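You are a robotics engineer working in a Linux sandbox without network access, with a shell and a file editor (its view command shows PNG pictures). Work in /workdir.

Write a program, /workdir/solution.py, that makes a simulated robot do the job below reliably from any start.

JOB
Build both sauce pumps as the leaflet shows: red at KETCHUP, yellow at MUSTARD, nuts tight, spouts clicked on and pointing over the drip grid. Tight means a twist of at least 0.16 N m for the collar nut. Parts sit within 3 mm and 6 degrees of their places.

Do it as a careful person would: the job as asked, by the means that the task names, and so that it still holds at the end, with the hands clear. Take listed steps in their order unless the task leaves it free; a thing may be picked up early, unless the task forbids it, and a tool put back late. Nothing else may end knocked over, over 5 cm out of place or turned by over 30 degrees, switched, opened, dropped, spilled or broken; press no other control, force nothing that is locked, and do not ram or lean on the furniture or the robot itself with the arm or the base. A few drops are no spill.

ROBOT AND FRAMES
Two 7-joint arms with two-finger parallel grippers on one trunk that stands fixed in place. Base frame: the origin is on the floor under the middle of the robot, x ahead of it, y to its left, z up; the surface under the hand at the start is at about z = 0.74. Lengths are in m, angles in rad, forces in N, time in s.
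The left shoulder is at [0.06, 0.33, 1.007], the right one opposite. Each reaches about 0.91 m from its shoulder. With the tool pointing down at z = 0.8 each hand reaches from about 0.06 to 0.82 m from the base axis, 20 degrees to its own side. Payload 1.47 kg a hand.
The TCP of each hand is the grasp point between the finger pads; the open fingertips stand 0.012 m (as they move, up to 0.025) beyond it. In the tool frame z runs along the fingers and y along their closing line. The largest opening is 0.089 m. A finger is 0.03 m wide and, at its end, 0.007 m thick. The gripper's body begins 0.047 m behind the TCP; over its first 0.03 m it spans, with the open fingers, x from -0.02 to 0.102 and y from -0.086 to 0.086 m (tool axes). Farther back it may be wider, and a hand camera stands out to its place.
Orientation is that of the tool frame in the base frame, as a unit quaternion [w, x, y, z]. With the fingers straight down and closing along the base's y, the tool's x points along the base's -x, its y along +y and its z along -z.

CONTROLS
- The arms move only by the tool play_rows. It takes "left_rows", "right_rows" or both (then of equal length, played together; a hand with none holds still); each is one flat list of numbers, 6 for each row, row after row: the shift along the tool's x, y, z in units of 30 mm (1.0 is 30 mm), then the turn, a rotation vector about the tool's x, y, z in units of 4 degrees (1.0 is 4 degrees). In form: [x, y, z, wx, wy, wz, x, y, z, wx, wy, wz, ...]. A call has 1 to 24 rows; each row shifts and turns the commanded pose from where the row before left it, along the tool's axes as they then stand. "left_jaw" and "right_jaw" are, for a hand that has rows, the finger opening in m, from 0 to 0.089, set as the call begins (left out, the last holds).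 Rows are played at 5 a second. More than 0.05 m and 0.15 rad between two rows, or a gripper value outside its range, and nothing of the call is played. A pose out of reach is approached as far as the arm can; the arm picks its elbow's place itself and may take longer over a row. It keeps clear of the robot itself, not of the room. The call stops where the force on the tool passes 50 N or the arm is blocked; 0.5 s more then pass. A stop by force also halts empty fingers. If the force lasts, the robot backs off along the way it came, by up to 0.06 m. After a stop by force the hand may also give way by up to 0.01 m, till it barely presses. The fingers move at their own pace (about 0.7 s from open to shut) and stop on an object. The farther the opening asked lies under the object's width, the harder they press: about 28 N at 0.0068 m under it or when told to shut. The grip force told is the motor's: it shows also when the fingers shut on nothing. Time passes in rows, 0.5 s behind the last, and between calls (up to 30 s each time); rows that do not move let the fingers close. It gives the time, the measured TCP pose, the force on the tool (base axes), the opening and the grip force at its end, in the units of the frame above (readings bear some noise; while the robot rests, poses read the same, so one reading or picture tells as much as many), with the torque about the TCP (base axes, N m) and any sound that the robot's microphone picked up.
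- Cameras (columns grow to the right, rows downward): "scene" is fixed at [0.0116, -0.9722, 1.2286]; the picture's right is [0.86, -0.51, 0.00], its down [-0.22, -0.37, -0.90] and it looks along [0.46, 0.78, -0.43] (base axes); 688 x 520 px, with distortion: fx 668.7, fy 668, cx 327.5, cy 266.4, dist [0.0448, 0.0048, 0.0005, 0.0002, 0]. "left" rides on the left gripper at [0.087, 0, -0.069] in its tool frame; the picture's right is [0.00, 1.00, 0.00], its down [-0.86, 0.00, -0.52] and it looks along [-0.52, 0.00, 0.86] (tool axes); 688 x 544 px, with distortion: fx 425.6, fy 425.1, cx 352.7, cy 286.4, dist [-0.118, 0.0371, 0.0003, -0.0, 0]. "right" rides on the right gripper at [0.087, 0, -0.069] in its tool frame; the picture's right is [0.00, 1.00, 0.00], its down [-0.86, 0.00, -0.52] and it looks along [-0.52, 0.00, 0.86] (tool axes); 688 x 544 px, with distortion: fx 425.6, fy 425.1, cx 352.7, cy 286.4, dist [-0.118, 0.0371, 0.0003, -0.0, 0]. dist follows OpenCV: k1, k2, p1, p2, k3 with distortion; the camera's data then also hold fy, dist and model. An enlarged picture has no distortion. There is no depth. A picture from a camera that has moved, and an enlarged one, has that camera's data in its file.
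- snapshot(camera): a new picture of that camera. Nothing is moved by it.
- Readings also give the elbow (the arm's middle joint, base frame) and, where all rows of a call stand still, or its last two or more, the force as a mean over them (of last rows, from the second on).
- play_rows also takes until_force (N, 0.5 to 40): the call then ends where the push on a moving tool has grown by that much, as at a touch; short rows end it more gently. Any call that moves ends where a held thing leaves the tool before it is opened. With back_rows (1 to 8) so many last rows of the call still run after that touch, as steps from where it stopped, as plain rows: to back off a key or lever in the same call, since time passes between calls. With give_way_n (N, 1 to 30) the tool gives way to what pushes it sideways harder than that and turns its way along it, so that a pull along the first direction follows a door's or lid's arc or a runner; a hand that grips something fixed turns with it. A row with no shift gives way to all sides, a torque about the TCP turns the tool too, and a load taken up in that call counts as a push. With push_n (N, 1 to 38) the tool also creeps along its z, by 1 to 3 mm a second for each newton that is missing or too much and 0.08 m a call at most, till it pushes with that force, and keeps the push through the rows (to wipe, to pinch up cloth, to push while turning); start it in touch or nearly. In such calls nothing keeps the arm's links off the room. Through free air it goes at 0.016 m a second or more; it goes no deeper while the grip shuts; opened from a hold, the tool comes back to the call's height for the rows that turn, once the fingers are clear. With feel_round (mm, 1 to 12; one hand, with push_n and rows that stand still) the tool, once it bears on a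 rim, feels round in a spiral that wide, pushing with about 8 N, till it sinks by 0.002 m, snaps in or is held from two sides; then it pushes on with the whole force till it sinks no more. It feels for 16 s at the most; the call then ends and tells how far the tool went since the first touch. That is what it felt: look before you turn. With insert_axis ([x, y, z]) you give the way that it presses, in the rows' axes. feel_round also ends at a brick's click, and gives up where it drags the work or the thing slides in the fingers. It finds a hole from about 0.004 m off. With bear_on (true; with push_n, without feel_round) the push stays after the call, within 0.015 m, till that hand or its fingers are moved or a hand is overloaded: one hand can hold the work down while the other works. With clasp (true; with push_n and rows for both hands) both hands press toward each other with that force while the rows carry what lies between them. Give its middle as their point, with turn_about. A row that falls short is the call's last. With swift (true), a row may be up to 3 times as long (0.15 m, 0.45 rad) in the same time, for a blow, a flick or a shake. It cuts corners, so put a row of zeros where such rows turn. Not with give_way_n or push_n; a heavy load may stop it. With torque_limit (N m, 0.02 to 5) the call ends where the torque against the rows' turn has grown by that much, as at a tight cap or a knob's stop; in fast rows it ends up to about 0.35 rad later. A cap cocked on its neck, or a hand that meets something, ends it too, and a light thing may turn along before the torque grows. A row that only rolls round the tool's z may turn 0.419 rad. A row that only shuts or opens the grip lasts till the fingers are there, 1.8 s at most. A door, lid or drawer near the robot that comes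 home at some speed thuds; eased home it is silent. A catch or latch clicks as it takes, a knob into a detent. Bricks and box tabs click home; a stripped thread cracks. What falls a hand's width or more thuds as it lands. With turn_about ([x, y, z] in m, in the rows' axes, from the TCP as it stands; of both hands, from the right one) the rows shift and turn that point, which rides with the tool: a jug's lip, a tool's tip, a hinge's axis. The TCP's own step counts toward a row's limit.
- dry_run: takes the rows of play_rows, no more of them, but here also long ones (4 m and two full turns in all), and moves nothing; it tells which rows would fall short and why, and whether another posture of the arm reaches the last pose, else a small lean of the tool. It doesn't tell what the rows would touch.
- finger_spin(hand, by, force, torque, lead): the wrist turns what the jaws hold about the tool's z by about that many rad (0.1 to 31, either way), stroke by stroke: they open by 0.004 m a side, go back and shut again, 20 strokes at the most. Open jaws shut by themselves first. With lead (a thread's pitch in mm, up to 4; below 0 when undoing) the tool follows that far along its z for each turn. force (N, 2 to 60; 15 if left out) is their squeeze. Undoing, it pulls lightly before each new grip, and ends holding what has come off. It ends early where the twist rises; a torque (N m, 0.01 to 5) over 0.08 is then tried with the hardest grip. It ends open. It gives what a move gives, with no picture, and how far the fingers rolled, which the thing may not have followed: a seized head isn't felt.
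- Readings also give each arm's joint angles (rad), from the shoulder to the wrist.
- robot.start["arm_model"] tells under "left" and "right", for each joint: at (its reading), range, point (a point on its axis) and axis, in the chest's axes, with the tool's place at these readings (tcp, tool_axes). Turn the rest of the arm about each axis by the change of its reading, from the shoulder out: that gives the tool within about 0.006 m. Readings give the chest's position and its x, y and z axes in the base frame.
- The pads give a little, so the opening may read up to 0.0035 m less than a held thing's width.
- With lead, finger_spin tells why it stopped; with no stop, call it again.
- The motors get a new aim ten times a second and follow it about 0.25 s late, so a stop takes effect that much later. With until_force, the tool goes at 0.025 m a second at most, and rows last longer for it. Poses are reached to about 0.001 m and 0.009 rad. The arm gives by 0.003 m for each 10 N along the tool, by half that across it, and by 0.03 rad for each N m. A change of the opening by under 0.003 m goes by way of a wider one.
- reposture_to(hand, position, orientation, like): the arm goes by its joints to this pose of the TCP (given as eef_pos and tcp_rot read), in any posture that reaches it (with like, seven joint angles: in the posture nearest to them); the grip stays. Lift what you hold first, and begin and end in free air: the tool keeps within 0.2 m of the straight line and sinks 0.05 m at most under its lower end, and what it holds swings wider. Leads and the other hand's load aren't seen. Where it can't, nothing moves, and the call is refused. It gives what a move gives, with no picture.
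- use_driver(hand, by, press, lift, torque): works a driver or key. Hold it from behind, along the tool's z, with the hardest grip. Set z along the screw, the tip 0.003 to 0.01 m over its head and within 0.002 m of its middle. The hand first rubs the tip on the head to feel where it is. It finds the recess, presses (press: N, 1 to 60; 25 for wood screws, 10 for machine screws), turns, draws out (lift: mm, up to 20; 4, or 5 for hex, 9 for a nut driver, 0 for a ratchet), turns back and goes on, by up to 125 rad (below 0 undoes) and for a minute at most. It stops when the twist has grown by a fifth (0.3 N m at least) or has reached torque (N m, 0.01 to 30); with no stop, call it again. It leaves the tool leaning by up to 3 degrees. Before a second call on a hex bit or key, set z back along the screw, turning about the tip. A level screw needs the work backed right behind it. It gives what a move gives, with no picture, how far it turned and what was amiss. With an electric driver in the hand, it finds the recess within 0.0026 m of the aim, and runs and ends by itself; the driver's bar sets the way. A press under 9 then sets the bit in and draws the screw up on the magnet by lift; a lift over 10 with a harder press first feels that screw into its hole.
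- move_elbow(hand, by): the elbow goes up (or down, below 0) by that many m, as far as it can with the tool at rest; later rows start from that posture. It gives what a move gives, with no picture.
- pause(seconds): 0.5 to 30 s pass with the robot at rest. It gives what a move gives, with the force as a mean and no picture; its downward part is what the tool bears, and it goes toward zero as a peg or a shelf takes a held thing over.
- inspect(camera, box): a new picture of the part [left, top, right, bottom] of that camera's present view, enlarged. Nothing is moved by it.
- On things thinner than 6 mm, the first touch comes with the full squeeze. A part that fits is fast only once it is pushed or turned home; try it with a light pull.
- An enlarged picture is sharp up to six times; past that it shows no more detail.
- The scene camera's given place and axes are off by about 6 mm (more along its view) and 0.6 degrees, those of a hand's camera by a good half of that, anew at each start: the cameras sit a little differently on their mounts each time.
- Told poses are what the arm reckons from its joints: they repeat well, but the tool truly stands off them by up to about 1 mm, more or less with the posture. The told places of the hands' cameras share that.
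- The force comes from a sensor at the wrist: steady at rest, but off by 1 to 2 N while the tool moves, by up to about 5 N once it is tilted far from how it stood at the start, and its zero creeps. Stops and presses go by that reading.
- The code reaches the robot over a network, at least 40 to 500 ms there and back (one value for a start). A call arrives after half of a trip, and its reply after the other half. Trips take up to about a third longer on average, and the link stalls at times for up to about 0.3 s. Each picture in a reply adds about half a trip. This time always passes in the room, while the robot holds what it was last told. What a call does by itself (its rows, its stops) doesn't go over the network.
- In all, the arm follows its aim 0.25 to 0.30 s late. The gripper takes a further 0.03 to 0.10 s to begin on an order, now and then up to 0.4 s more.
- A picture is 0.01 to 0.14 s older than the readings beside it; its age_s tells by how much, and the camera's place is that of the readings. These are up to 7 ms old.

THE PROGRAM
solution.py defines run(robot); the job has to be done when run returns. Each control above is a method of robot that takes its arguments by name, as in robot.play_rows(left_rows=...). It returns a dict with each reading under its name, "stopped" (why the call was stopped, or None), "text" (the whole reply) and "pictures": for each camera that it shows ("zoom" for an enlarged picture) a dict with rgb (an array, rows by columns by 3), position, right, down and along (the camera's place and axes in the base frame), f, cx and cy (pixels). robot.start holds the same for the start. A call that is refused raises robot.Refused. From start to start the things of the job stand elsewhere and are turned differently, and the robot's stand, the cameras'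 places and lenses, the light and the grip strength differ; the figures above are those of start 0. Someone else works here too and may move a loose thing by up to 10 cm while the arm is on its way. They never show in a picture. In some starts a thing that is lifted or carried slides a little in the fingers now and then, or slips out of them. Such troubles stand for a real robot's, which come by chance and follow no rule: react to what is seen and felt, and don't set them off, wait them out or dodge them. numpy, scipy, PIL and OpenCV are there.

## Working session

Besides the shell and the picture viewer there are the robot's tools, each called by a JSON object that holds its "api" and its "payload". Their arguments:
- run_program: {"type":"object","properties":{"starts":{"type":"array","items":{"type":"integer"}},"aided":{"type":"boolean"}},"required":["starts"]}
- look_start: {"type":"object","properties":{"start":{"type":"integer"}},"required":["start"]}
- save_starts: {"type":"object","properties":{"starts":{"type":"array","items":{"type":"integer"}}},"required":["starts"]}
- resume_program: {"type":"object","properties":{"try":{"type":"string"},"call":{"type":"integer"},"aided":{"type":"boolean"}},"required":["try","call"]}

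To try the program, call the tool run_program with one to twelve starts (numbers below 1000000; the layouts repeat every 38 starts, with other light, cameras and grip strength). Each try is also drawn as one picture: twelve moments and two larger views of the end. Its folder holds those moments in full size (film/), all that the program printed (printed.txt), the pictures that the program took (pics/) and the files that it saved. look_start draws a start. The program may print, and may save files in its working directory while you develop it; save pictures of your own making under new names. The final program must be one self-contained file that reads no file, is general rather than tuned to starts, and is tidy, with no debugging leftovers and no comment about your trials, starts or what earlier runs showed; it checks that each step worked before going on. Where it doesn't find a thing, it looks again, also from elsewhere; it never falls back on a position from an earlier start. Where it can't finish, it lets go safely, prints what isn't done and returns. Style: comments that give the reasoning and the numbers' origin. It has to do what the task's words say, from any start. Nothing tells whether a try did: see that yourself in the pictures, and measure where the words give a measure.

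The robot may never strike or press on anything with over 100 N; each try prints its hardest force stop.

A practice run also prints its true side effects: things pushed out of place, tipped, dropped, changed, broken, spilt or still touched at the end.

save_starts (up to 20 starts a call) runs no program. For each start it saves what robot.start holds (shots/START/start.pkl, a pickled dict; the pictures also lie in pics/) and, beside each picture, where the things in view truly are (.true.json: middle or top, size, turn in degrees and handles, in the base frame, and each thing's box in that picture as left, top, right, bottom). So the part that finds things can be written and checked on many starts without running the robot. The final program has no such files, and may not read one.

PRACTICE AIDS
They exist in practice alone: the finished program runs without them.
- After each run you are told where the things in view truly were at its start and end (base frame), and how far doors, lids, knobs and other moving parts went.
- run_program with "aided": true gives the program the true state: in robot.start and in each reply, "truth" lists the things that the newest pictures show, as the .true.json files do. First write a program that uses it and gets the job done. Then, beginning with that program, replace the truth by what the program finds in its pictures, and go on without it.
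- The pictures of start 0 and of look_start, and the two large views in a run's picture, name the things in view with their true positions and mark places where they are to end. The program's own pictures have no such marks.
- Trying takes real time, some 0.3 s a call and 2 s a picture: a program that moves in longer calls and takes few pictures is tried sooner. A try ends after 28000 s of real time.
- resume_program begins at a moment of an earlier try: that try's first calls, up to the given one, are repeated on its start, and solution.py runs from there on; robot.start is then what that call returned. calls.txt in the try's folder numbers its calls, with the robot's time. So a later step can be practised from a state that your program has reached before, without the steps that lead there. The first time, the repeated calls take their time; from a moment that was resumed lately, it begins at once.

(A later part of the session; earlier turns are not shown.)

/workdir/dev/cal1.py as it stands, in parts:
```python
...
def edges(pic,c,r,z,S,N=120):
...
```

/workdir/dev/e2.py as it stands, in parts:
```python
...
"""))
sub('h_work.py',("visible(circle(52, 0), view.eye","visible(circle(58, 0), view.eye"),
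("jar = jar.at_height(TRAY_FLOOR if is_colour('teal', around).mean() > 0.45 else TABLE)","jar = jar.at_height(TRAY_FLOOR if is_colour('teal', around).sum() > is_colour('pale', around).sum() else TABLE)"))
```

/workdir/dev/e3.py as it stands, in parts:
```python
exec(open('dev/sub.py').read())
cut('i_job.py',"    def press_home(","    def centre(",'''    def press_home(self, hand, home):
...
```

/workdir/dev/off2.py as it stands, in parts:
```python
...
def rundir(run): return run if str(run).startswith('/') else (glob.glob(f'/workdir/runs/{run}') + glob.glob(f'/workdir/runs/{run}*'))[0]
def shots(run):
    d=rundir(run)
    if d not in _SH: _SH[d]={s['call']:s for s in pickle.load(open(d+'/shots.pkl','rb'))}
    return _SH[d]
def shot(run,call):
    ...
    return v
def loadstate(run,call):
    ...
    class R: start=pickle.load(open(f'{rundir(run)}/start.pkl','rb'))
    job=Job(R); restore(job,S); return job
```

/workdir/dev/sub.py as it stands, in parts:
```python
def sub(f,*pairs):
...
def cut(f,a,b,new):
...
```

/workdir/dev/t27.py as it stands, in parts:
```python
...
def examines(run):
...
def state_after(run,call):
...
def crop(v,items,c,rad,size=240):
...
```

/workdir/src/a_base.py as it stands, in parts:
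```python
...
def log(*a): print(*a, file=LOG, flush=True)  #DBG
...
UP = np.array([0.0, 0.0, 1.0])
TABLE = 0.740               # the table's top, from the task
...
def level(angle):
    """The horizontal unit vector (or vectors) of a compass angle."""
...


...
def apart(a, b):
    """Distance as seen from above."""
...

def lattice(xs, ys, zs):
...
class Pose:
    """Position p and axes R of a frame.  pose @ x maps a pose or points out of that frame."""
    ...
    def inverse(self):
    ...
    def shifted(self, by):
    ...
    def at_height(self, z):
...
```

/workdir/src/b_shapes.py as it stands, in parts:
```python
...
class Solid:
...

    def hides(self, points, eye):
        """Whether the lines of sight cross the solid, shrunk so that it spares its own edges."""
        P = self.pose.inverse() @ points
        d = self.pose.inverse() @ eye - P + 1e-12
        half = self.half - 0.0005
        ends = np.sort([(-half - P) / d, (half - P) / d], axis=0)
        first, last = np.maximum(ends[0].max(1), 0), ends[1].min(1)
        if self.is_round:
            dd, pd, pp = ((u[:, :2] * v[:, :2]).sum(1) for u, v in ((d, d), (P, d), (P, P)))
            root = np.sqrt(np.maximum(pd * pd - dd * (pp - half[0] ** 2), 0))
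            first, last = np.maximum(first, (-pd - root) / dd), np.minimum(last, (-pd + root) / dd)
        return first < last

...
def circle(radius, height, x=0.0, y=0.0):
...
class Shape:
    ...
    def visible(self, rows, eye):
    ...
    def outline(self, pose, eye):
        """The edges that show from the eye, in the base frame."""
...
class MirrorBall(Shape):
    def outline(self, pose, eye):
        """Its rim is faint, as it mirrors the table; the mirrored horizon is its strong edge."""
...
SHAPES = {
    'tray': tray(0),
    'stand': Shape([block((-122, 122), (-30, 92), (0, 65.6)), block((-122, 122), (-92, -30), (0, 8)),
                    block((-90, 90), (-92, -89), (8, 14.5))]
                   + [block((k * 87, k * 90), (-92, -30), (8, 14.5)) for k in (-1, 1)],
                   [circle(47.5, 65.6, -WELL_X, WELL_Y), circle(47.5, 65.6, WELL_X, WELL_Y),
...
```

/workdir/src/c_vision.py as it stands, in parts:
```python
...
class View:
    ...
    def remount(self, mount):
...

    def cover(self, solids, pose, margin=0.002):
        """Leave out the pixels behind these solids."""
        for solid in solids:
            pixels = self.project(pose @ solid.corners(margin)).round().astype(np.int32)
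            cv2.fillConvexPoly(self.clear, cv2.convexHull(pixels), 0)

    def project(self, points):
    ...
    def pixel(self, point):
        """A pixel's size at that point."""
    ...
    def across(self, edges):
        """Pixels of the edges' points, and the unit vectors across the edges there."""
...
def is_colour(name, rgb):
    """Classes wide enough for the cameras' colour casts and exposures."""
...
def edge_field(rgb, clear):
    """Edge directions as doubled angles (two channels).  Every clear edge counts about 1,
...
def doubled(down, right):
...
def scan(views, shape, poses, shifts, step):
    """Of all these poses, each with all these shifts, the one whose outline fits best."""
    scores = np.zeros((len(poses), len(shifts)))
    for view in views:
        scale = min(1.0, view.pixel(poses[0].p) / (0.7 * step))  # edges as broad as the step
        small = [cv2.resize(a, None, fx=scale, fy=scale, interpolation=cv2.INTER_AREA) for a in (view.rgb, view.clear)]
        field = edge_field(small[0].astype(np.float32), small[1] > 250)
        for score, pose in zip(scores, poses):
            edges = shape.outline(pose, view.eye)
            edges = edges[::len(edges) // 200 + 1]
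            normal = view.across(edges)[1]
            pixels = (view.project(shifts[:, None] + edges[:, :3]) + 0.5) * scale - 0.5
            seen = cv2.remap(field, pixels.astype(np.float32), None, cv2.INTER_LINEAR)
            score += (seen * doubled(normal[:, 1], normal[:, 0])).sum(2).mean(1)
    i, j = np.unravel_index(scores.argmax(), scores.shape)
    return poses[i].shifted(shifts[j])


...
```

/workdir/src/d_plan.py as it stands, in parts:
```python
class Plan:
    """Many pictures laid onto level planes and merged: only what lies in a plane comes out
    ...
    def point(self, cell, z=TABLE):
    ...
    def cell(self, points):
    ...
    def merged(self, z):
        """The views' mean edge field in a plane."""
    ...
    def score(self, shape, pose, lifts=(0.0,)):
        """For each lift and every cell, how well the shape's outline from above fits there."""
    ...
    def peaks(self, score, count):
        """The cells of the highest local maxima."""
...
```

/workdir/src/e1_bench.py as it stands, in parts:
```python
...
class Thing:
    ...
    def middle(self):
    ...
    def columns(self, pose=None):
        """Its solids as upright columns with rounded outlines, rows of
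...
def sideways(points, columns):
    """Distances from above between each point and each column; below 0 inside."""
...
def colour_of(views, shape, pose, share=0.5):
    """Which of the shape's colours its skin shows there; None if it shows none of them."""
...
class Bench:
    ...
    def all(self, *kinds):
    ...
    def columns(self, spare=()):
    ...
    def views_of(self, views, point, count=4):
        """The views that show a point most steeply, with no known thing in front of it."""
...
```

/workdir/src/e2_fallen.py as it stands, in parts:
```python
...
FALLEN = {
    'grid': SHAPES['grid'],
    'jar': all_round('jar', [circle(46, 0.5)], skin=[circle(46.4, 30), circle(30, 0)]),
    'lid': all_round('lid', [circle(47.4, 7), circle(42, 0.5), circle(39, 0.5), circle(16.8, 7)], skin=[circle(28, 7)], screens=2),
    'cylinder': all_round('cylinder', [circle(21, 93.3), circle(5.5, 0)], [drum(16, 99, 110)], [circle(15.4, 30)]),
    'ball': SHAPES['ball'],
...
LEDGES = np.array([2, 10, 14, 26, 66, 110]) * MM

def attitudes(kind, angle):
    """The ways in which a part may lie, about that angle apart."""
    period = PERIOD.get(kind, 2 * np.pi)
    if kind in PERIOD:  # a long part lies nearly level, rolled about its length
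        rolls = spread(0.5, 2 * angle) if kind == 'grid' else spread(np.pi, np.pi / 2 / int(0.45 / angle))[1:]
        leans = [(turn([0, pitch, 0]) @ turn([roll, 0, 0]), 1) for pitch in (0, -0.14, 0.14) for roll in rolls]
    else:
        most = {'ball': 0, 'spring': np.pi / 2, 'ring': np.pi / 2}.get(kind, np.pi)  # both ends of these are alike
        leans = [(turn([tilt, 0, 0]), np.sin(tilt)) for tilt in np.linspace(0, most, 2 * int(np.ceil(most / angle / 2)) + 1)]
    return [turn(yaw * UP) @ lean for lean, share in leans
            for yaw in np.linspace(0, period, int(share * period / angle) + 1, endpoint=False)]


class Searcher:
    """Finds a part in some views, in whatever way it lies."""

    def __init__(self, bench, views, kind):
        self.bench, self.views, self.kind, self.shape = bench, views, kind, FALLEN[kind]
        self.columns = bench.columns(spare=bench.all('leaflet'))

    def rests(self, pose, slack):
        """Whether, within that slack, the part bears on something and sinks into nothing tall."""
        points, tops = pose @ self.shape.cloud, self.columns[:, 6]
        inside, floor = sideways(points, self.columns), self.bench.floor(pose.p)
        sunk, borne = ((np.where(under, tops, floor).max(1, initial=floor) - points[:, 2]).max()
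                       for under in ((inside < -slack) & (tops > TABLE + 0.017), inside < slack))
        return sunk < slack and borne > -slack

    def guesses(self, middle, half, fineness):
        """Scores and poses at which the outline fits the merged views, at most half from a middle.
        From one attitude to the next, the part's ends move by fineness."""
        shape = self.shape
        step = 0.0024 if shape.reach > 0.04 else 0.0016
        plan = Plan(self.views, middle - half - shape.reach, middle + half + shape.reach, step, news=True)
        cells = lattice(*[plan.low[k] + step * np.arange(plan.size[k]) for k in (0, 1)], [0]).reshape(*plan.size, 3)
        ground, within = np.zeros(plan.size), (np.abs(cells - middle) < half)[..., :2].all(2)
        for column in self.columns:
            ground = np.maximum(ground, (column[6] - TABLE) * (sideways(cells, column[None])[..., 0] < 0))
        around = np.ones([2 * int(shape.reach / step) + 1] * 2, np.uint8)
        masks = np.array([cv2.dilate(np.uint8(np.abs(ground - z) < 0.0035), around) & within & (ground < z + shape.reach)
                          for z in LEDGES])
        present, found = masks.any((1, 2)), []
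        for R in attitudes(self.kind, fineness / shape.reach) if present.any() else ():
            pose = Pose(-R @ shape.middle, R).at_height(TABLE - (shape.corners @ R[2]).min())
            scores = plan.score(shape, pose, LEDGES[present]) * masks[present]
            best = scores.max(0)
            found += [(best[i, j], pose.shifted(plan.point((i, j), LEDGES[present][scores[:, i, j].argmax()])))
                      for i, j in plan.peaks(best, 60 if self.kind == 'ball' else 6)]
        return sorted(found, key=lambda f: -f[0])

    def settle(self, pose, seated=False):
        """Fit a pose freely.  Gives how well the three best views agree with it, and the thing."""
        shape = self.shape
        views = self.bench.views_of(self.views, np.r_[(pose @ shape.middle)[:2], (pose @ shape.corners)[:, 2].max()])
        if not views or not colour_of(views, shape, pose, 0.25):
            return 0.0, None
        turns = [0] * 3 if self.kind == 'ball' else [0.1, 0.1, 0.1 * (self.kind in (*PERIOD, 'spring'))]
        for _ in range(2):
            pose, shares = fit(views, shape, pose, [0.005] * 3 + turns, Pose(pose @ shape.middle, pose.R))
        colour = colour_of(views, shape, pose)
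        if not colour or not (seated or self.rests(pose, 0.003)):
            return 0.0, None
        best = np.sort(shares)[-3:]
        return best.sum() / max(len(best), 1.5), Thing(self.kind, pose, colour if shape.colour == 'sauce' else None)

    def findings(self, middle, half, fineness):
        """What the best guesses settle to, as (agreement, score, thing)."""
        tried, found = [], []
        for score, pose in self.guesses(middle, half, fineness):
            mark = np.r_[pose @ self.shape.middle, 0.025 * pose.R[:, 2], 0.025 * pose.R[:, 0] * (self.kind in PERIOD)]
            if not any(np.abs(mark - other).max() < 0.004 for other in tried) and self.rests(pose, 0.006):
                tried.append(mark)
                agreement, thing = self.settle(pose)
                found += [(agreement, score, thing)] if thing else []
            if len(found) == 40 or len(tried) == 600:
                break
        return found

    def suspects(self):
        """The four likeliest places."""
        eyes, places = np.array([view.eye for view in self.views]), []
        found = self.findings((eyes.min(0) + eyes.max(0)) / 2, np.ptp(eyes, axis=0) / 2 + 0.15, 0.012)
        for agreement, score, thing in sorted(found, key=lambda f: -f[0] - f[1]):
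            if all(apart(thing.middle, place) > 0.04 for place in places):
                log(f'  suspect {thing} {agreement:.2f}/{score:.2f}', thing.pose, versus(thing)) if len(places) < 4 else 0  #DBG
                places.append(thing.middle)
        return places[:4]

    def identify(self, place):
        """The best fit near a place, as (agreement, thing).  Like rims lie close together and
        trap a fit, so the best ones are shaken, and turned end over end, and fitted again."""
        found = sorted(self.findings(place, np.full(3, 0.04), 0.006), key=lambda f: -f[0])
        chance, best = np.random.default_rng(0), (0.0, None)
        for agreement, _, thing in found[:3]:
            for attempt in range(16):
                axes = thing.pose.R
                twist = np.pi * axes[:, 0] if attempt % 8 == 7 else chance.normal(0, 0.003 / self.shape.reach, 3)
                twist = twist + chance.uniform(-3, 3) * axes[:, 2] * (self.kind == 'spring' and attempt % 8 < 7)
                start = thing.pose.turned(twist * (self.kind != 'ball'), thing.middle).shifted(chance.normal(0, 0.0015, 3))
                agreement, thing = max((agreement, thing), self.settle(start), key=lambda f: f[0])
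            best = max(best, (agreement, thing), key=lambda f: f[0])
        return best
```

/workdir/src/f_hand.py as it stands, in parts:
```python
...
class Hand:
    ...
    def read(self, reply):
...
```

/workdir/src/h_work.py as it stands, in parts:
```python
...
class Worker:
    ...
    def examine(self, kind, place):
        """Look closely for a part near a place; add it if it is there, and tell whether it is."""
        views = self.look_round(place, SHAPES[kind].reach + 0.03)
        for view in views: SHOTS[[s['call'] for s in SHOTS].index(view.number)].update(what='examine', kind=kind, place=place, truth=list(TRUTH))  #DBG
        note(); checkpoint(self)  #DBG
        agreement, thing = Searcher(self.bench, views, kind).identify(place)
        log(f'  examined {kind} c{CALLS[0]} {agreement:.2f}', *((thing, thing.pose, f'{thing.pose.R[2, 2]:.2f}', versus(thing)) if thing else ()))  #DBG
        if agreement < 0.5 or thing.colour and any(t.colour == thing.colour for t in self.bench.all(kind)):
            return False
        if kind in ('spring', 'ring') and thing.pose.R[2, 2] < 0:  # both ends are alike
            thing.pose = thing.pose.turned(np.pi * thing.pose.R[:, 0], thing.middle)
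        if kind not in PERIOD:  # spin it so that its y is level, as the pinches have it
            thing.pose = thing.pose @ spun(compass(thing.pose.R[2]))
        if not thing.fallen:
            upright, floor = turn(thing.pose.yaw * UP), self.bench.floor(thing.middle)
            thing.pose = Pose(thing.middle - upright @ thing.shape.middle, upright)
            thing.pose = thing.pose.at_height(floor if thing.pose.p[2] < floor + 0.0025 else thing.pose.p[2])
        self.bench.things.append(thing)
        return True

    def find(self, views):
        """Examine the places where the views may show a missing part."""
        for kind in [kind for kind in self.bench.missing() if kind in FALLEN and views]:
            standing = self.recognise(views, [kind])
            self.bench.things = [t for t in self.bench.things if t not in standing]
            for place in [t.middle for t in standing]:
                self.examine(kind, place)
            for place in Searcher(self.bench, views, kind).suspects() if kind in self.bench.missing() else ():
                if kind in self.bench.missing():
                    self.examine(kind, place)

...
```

View /workdir/v/a.png

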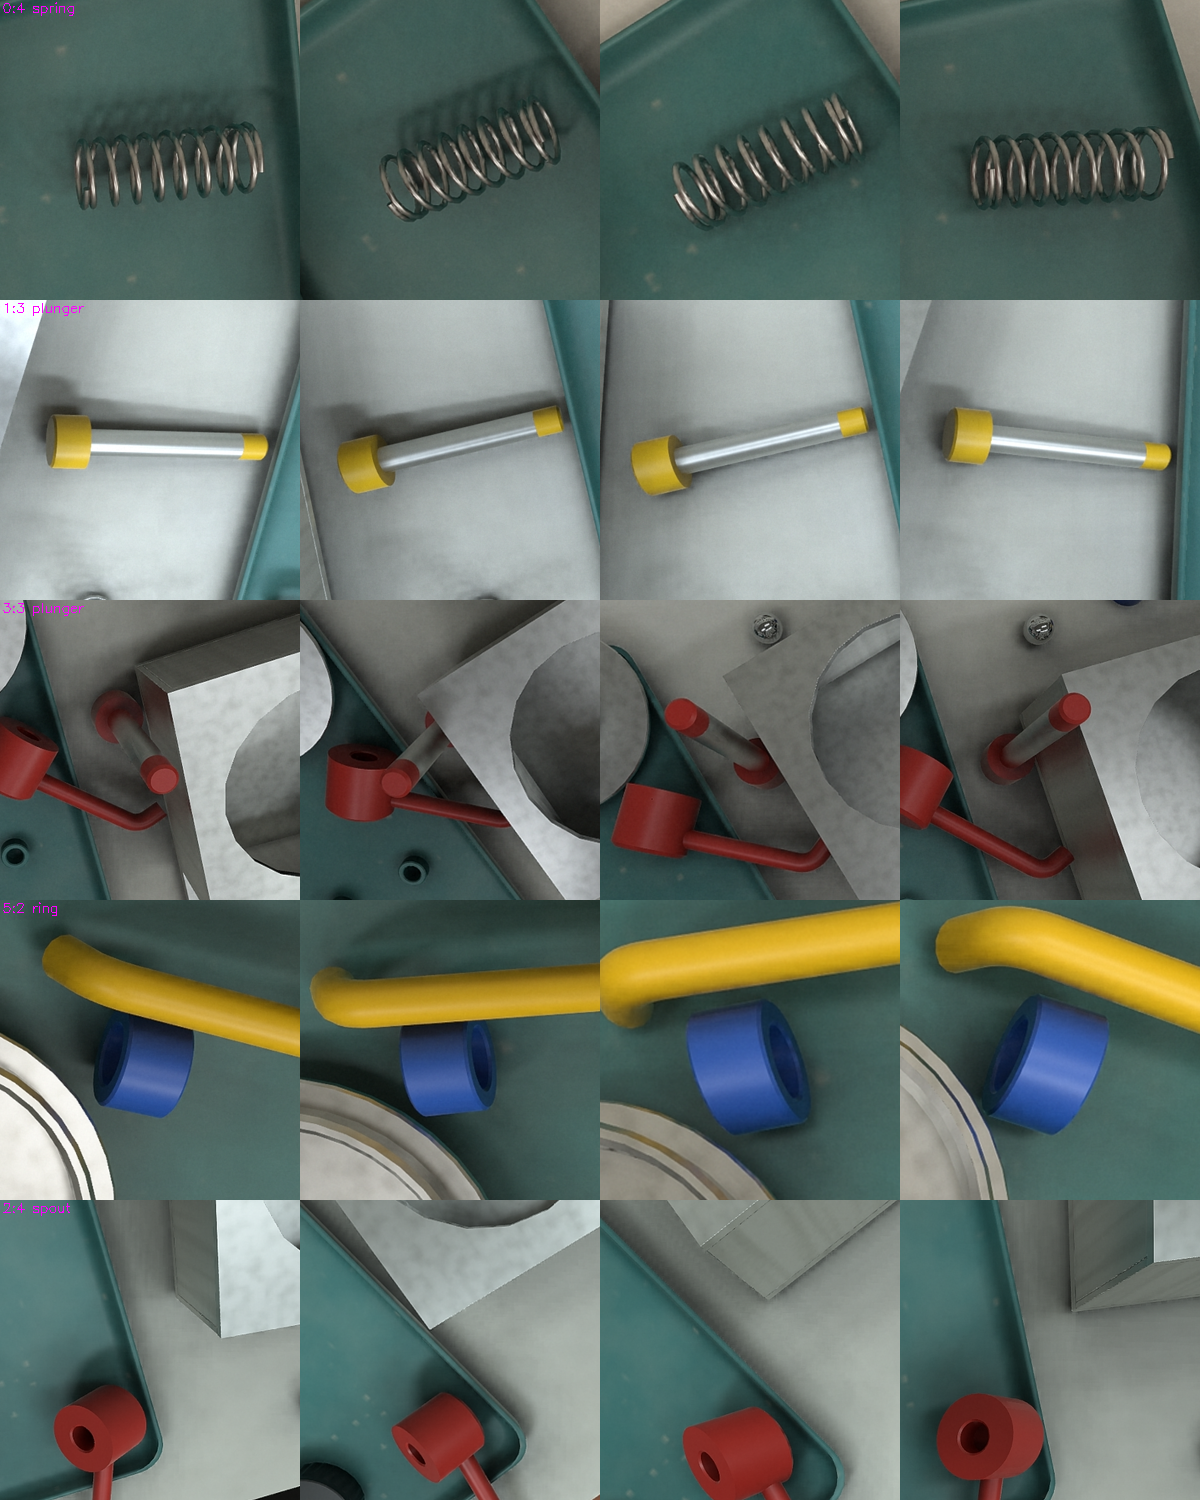

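```bash
cd /workdir && cat > /tmp/e.py <<'EOF'
exec(open('dev/sub.py').read())
sub('c_vision.py',
("""    def cover(self, solids, pose, margin=0.002):""",
'''    def coarsened(self, size, point):
        """The same view with pixels of at least that size at a point."""
        view, scale = copy(self), min(1.0, self.pixel(point) / size)
        view.rgb, view.clear = (cv2.resize(a, None, fx=scale, fy=scale, interpolation=cv2.INTER_AREA) for a in (self.rgb, self.clear))
        view.focal, view.centre = self.focal * scale, (self.centre + 0.5) * scale - 0.5
        return view

    def cover(self, solids, pose, margin=0.002):'''),
("""        scale = min(1.0, view.pixel(poses[0].p) / (0.7 * step))  # edges as broad as the step
        small = [cv2.resize(a, None, fx=scale, fy=scale, interpolation=cv2.INTER_AREA) for a in (view.rgb, view.clear)]
        field = edge_field(small[0].astype(np.float32), small[1] > 250)
""","""        view = view.coarsened(0.7 * step, poses[0].p)  # edges as broad as the step
        field = edge_field(view.rgb.astype(np.float32), view.clear > 250)
"""),
("""            pixels = (view.project(shifts[:, None] + edges[:, :3]) + 0.5) * scale - 0.5
""","""            pixels = view.project(shifts[:, None] + edges[:, :3])
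"""))
EOF
python3 /tmp/e.py; cat dev/sub.py; cat > dev/t28.py <<'EOF'
__name__='x'; exec(open('/workdir/dev/t27.py').read())
def truth_for(g,kind):
    T=[t for x in g for t in x['truth'] if {'lid':'pump lid','ring':'portion'}.get(kind,kind) in t['name'] and apart(np.array(t['centre']),g[0]['place'])<0.03]
    return T[0] if T else None
def cases(spec):
    for a in spec:
        s,i=a.split(':'); run='035_start'+s; g=examines(run)[int(i)]; kind=g[0]['kind']
        job=loadstate(run,state_after(run,g[-1]['call'])); views=[shot(run,x['call']) for x in g]
        yield a,job,views,kind,g[0]['place'],truth_for(g,kind)
def err(thing,t):
    if not thing or not t: return ''
    return f"err {((t['centre']-thing.middle)*1e3).round(1)} tilt {np.degrees(np.arccos(thing.pose.R[2,2])):.0f}/{t.get('tilt',0)}"
if sys.argv[1]=='list':
    for s in (0,1,2,3,5,6): print(s,[(i,g[0]['kind'],len(g)) for i,g in enumerate(examines(f'035_start{s}'))])
elif sys.argv[1]=='id':
    ims=[]
    for a,job,views,kind,place,t in cases(sys.argv[2:]):
        t0=time.time(); ag,thing=Searcher(job.bench,views,kind).identify(place)
        print(a,kind,f'{ag:.2f}',err(thing,t),f'{time.time()-t0:.0f}s',flush=True)
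        for v in views[::2][:2]: ims.append(crop(v,[(FALLEN[kind],thing.pose)] if thing else [],thing.middle if thing else place,SHAPES[kind].reach+0.008,200))
    while len(ims)%6: ims.append(ims[0]*0)
    cv2.imwrite('v/a.png',np.vstack([np.hstack(ims[i:i+6]) for i in range(0,len(ims),6)])[...,::-1])
EOF
python3 dev/t28.py list; python3 -m cProfile -s cumtime dev/t28.py id 1:3 | head -40 | cut -c1-150
```

```text
def sub(f,*pairs):
    f='/workdir/src/'+f; s=open(f).read()
    for a,b in pairs:
        assert a in s,(f,a)
        s=s.replace(a,b)
    open(f,'w').write(s)
def cut(f,a,b,new):
    f='/workdir/src/'+f; s=open(f).read(); i=s.index(a); j=s.index(b,i) if b else len(s)
    open(f,'w').write(s[:i]+new+s[j:])
0 [(0, 'cylinder', 4), (1, 'plunger', 4), (2, 'ball', 4), (3, 'lid', 4), (4, 'spring', 4), (5, 'plunger', 4), (6, 'lid', 4)]
1 [(0, 'lid', 4), (1, 'cylinder', 4), (2, 'ring', 4), (3, 'plunger', 4), (4, 'spring', 4), (5, 'cylinder', 4)]
2 [(0, 'plunger', 4), (1, 'lid', 4), (2, 'spring', 4), (3, 'ring', 4), (4, 'spout', 4), (5, 'lid', 4), (6, 'spring', 4)]
3 [(0, 'lid', 4), (1, 'spring', 4), (2, 'spout', 4), (3, 'plunger', 4), (4, 'ball', 4), (5, 'lid', 4)]
5 [(0, 'plunger', 4), (1, 'spring', 4), (2, 'ring', 4), (3, 'lid', 4), (4, 'ball', 4), (5, 'lid', 4)]
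6 [(0, 'nut', 4), (1, 'plunger', 4), (2, 'lid', 4), (3, 'ring', 4), (4, 'spring', 4), (5, 'lid', 4)]
1:3 plunger 0.45 err [-1.5  0.7 -3.6] tilt 89/94 53s
         16465944 function calls (16407198 primitive calls) in 53.843 seconds

   Ordered by: cumulative time

   ncalls  tottime  percall  cumtime  percall filename:lineno(function)
    553/1    0.013    0.000   53.845   53.845 {built-in method builtins.exec}
        1    0.001    0.001   53.845   53.845 t28.py:1(<module>)
        1    0.004    0.004   52.726   52.726 e2_fallen.py:123(identify)
      648    0.018    0.000   47.036    0.073 e2_fallen.py:85(settle)
        1    0.036    0.036   43.082   43.082 e2_fallen.py:100(findings)
      456    1.617    0.004   39.233    0.086 c_vision.py:158(fit)
     9100    4.881    0.001   17.890    0.002 c_vision.py:141(find_edges)
    10076    0.238    0.000   12.580    0.001 b_shapes.py:101(outline)
    16760    0.362    0.000    7.821    0.000 b_shapes.py:98(visible)
    33520    1.683    0.000    7.114    0.000 b_shapes.py:25(hides)
    20152    0.778    0.000    6.354    0.000 b_shapes.py:38(flanks)
    91380    5.025    0.000    6.059    0.000 c_vision.py:56(project)
   843989    5.378    0.000    5.378    0.000 {method 'reduce' of 'numpy.ufunc' objects}
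    36744    0.297    0.000    4.845    0.000 c_vision.py:71(sample)
    40368    0.889    0.000    4.411    0.000 b_shapes.py:65(line)
    73488    4.175    0.000    4.175    0.000 {remap}
      876    0.062    0.000    3.953    0.005 e1_bench.py:61(colour_of)
      648    0.069    0.000    3.762    0.006 e1_bench.py:162(views_of)
      649    0.032    0.000    3.148    0.005 e1_bench.py:139(columns)
        1    0.065    0.065    3.145    3.145 e2_fallen.py:63(guesses)
    11683    0.242    0.000    3.114    0.000 e1_bench.py:29(columns)
     9100    0.068    0.000    2.821    0.000 _filters.py:687(gaussian_filter1d)
      974    0.569    0.001    2.817    0.003 d_plan.py:52(score)
   110822    0.753    0.000    2.369    0.000 _linalg.py:2623(norm)
       73    0.006    0.000    2.235    0.031 __init__.py:1(<module>)
    29963    0.352    0.000    2.212    0.000 b_shapes.py:10(corners)
    27360    0.684    0.000    2.209    0.000 numeric.py:1556(cross)
    91351    1.630    0.000    2.182    0.000 _index_tricks_impl.py:344(__getitem__)
    65570    0.152    0.000    2.134    0.000 {built-in method builtins.any}
     9100    0.191    0.000    2.011    0.000 c_vision.py:87(across)
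     9100    0.118    0.000    1.952    0.000 _filters.py:555(correlate1d)
   420431    0.846    0.000    1.874    0.000 e2_fallen.py:105(<genexpr>)
338154/303266    1.642    0.000    1.834    0.000 a_base.py:119(__matmul__)
    33581    0.066    0.000    1.832    0.000 fromnumeric.py:968(sort)
```

```bash
cd /workdir && cat > dev/t29.py <<'EOF'
__name__='x'; exec(open('/workdir/dev/t27.py').read())
def searchdata(run):
    L=open(rundir(run)+'/log.txt').read(); nums=eval(re.findall(r'SEARCH (\[.*?\])',L)[0])
    job=loadstate(run,state_after(run,nums[-1])); views=[shot(run,n) for n in nums]
    olds=[shot(run,c) for c,s in shots(run).items() if c<100 and 'what' not in s]
    for o in olds: o.remount([h for h in job.hands if h.side==o.side][0].mount)
    for v in views: v.earlier=next((o for o in olds if np.linalg.norm(o.eye-v.eye)<0.004),None)
    lost=[(m[0],eval(m[1])) for m in re.findall(r'LOST (\w+) (.*)',L)]
    return job,views,lost
if sys.argv[1]=='news':
    rows=[]
    for s in sys.argv[2:]:
        job,views,lost=searchdata('035_start'+s); print([v.earlier and round(np.linalg.norm(v.earlier.eye-v.eye)*1e3,1) for v in views])
        P=Plan(views,[0.2,-0.65],[0.9,0.55],0.0016,news=True); m=np.max([np.abs(P.merged(TABLE+z)) for z in (0.01,0.025,0.07)],0)
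        im=cv2.cvtColor(np.uint8(np.clip(m*400,0,255)),cv2.COLOR_GRAY2RGB)
        for k,T in lost:
            for c,_ in T: cv2.circle(im,tuple(P.cell(np.array(c))[::-1].tolist()),30,(255,0,0),1)
        rows.append(im)
    cv2.imwrite('v/a.png',np.vstack([np.hstack(rows[i:i+2]) for i in range(0,len(rows),2)])[...,::-1])
EOF
python3 dev/t29.py news 0 2 5 6
```

```text
[np.float64(0.8), np.float64(1.0), np.float64(1.1), np.float64(0.6), np.float64(1.1), np.float64(0.9), np.float64(0.6), np.float64(0.7), np.float64(0.8), np.float64(1.3), np.float64(0.5), np.float64(1.5), np.float64(2.6), np.float64(0.8), np.float64(0.3), np.float64(0.5)]
[np.float64(0.1), np.float64(0.8), np.float64(0.6), np.float64(1.3), np.float64(1.0), np.float64(1.3), np.float64(0.5), np.float64(0.7), np.float64(0.8), np.float64(0.1), np.float64(0.4), np.float64(1.3), np.float64(0.8), np.float64(1.0), np.float64(0.7), np.float64(0.9)]
[np.float64(0.7), np.float64(2.3), np.float64(0.8), np.float64(0.7), np.float64(0.5), np.float64(1.0), np.float64(1.1), np.float64(1.1), np.float64(0.6), np.float64(0.6), np.float64(1.0), np.float64(2.3), np.float64(0.6), np.float64(0.7), np.float64(1.3), np.float64(0.9)]
[np.float64(1.1), np.float64(1.7), np.float64(0.4), np.float64(1.9), np.float64(0.3), np.float64(1.6), np.float64(1.1), np.float64(1.5), np.float64(0.2), np.float64(0.4), np.float64(1.6), np.float64(1.8), np.float64(0.8), np.float64(1.1), np.float64(1.3), np.float64(0.9)]
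```

View /workdir/v/a.png

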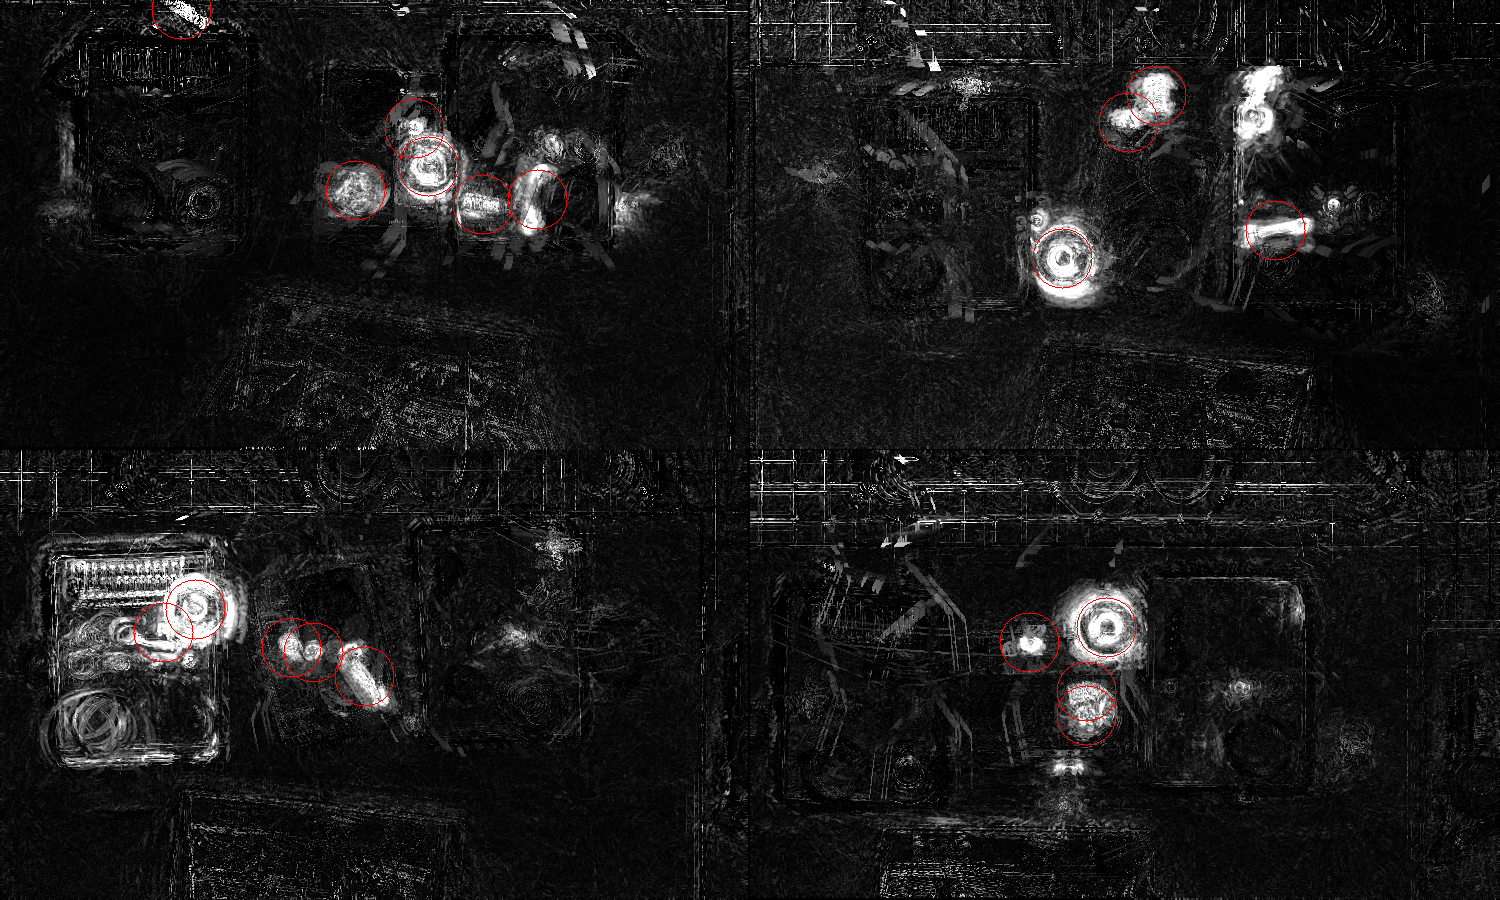

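```bash
cd /workdir && cat > /tmp/e.py <<'EOF'
exec(open('dev/sub.py').read())
cut('e2_fallen.py','class Searcher:',None,'''class Searcher:
    """Finds a part in some views, in whatever way it lies."""

    def __init__(self, bench, kind):
        self.bench, self.kind, self.shape = bench, kind, FALLEN[kind]
        self.columns = bench.columns(spare=bench.all('leaflet'))
        # What shows of the part from 500 sides, evenly spread by the golden angle.
        heights = np.linspace(-0.998, 0.998, 500)[:, None]
        self.sides = level(np.arange(500) * 2.39996) * np.sqrt(1 - heights ** 2) + heights * UP
        eyes = self.shape.middle + 0.3 * self.sides
        self.outlines = np.array([thinned(self.shape.outline(Pose(), eye), 80) for eye in eyes])
        if self.shape.colour:
            self.skins = np.array([thinned(self.shape.visible(np.concatenate(self.shape.skin), eye), 20) for eye in eyes])

    def rests(self, pose, slack):
        """Whether, within that slack, the part bears on something and sinks into nothing."""
        points, floor = pose @ self.shape.cloud, self.bench.floor(pose.p)
        ground = np.where(sideways(points, self.columns) < slack, self.columns[:, 6], floor).max(1, initial=floor)
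        sunk = sum(solid.contains(thing.pose.inverse() @ points, slack).mean()
                   for thing in self.bench.all('stand', 'jar') for solid in thing.shape.solids)
        return (points[:, 2] - ground).min() < slack and points[:, 2].min() > floor - slack and sunk < 0.02

    def guesses(self, views, middle, half, fineness):
        """Poses at which the outline fits the merged views, the best first, at most half from a
        middle.  From one attitude to the next, the part's ends move by fineness."""
        shape = self.shape
        step = 0.0024 if shape.reach > 0.04 else 0.0016
        plan = Plan(views, middle - half - shape.reach, middle + half + shape.reach, step, news=True)
        cells = lattice(*[plan.low[k] + step * np.arange(plan.size[k]) for k in (0, 1)], [0]).reshape(*plan.size, 3)
        ground, within = np.zeros(plan.size), (np.abs(cells - middle) < half)[..., :2].all(2)
        for column in self.columns:
            ground = np.maximum(ground, (column[6] - TABLE) * (sideways(cells, column[None])[..., 0] < 0))
        around = np.ones([2 * int(shape.reach / step) + 1] * 2, np.uint8)
        masks = np.array([cv2.dilate(np.uint8(np.abs(ground - z) < 0.0035), around) & within & (ground < z + 0.03 + shape.reach)
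                          for z in LEDGES])
        present, found = masks.any((1, 2)), []
        for R in attitudes(self.kind, fineness / shape.reach) if present.any() else ():
            pose = Pose(-R @ shape.middle, R).at_height(TABLE - (shape.corners @ R[2]).min())
            scores = plan.score(shape, pose, LEDGES[present]) * masks[present]
            best = scores.max(0)
            found += [(best[i, j], pose.shifted(plan.point((i, j), LEDGES[present][scores[:, i, j].argmax()])))
                      for i, j in plan.peaks(best, 60 if self.kind == 'ball' else 6)]
        return [pose for _, pose in sorted(found, key=lambda f: -f[0])]

    def merits(self, pictures, middles, axes):
        """For many poses at once: how well the outline lies on edges, and the skin on its colour."""
        total, back = np.zeros(len(middles)), axes.transpose(0, 2, 1)
        for view, field, tint in pictures:
            side = (((view.eye - middles)[:, None] @ axes)[:, 0] @ self.sides.T).argmax(1)
            rows = self.outlines[side]
            pixels, normal = view.across(np.concatenate(
                [middles[:, None] + (rows[..., :3] - self.shape.middle) @ back, rows[..., 3:] @ back], 2).reshape(-1, 6))
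            seen = cv2.remap(field, pixels.reshape(len(middles), -1, 2).astype(np.float32), None, cv2.INTER_LINEAR)
            total += (seen * doubled(normal[:, 1], normal[:, 0]).reshape(seen.shape)).sum(2).mean(1)
            if self.shape.colour:
                pixels = view.project(middles[:, None] + (self.skins[side][..., :3] - self.shape.middle) @ back)
                total += 0.5 * (cv2.remap(tint, pixels.astype(np.float32), None, cv2.INTER_LINEAR).mean(1) - 1)
        return total / len(pictures)

    def refine(self, views, poses):
        """Let each pose wander to a better one, and go on with the best in ever sharper pictures.
        Gives the last few as (merit, pose)."""
        chance, shape = np.random.default_rng(0), self.shape
        middles, axes = np.array([pose @ shape.middle for pose in poses]), np.array([pose.R for pose in poses])
        for step, count, tries in ((0.003, 150, 25), (0.0015, 40, 40), (0.0008, 12, 80), (0.0004, 5, 80)):
            middles, axes, pictures = middles[:count], axes[:count], []
            for view in views:
                view = view.coarsened(min(0.6 * step, shape.reach / 12), middles[0])
                rgb = view.rgb * np.float32(view.balance)
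                tint = np.float32(is_colour(shape.colour, rgb)) if shape.colour else None
                pictures.append((view, edge_field(rgb, view.clear > 250), tint))
            for _ in range(4):
                noise = chance.normal(0, step, (len(middles), tries, 6)) * np.linspace(0, 1, tries)[:, None]
                noise[..., 5] *= 15 if self.kind == 'spring' else 1  # its spin shifts the coils
                spins = Rotation.from_rotvec(noise[..., 3:].reshape(-1, 3) / shape.reach * (self.kind != 'ball'))
                middles = np.repeat(middles, tries, 0) + noise[..., :3].reshape(-1, 3)
                axes = np.repeat(axes, tries, 0) @ spins.as_matrix()
                merits = self.merits(pictures, middles, axes)
                best = merits.reshape(-1, tries).argmax(1) + np.arange(0, len(merits), tries)
                best = best[np.argsort(-merits[best])]
                middles, axes, merits = middles[best], axes[best], merits[best]
        return [(merit, Pose(middle - R @ shape.middle, R)) for merit, middle, R in zip(merits, middles, axes)]

    def best_of(self, views, poses):
        """The best that comes of some poses near one place, as (merit, pose); None if nothing does."""
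        poses = list(islice((pose for pose in poses if self.rests(pose, 0.006)), 150))
        views = poses and self.bench.views_of(views, np.r_[(poses[0] @ self.shape.middle)[:2], (poses[0] @ self.shape.corners)[:, 2].max()])
        return next((found for found in self.refine(views, poses) if self.rests(found[1], 0.004)), None) if views else None

    def suspects(self, views):
        """The four likeliest places."""
        eyes, groups = np.array([view.eye for view in views]), []
        for pose in self.guesses(views, (eyes.min(0) + eyes.max(0)) / 2, np.ptp(eyes, axis=0) / 2 + 0.15, 0.012):
            group = next((g for g in groups if apart(g[0] @ self.shape.middle, pose @ self.shape.middle) < 0.03), None)
            if group:
                group.append(pose)
            elif len(groups) < 20 and self.rests(pose, 0.006) and colour_of(views, self.shape, pose, 0.25):
                groups.append([pose])
        found = sorted(filter(None, (self.best_of(views, group[:30]) for group in groups)), key=lambda f: -f[0])
        log(f'  suspects {self.kind}', *[f'{m:.2f} {((p @ self.shape.middle) * 1e3).round().tolist()}' for m, p in found[:5]])  #DBG
        return [pose @ self.shape.middle for _, pose in found[:4]]

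    def identify(self, views, place):
        """The best fit near a place, as (merit, thing)."""
        merit, pose = self.best_of(views, self.guesses(views, place, np.full(3, 0.04), 0.006)) or (0.0, None)
        colour = pose and colour_of(views, self.shape, pose)
        return (merit, Thing(self.kind, pose, colour if self.shape.colour == 'sauce' else None)) if colour else (0.0, None)
''')
sub('e2_fallen.py',('''def attitudes(kind, angle):''','''def thinned(rows, count):
    return rows[np.linspace(0, len(rows) - 1, count).astype(int)] if len(rows) else np.zeros((count, 6))


def attitudes(kind, angle):'''))
sub('b_shapes.py',('''    def hides(self, points, eye):''','''    def contains(self, points, depth):
        local = np.abs(self.pose.inverse() @ points)
        within = apart(local, 0) < self.half[0] - depth if self.is_round else True
        return within & (local < self.half - depth).all(1)

    def hides(self, points, eye):'''))
sub('h_work.py',("Searcher(self.bench, views, kind).identify(place)","Searcher(self.bench, kind).identify(views, place)"),
("Searcher(self.bench, views, kind).suspects()","Searcher(self.bench, kind).suspects(views)"))
EOF
python3 /tmp/e.py; sed -i 's/Searcher(job.bench,views,kind).identify(place)/Searcher(job.bench,kind).identify(views,place)/' dev/t28.py; (python3 dev/t28.py id 0:1 0:2 0:3 0:4 0:5 1:0 1:1 1:3 1:4 2:0 2:2 2:3 2:4 3:1 3:3 5:0 5:2 5:3)
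```

```text
0:1 plunger 0.54 err [ 0.7 -0.   2.4] tilt 92/94 5s
0:2 ball 0.57 err [ 0.7  0.5 -0.1] tilt 0/168 1s
0:3 lid 0.78 err [0.9 0.4 0.5] tilt 9/9 8s
0:4 spring 0.36 err [0.4 0.4 1.2] tilt 93/90 4s
0:5 plunger 0.74 err [ 0.3  0.8 -0.3] tilt 0/0 8s
1:0 lid 0.78 err [-0.4 -0.7  0.6] tilt 159/160 7s
1:1 cylinder 0.53 err [ 0.7 -1.4 -0.6] tilt 86/87 10s
1:3 plunger 0.45 err [ 0.2 -1.2  0.9] tilt 94/94 8s
1:4 spring 0.69 err [ 0.4 -1.   1.2] tilt 1/0 4s
2:0 plunger 0.42 err [ 1.5 -0.6  1.2] tilt 94/94 7s
2:2 spring 0.33 err [-0.2 -0.5  1.8] tilt 90/90 4s
2:3 ring 0.54 err [ 0.9 -0.4  0.3] tilt 91/90 4s
2:4 spout 0.30  10s
3:1 spring 0.69 err [-0.1  0.3  2.2] tilt 1/0 4s
3:3 plunger 0.44 err [-0.4 -0.1 -0.5] tilt 0/0 8s
5:0 plunger 0.49 err [1.3 0.  0.9] tilt 94/94 7s
5:2 ring 0.40 err [2.1 0.3 0.1] tilt 90/90 3s
5:3 lid 0.58 err [ 2.3  1.1 -0. ] tilt 173/173 6s
```

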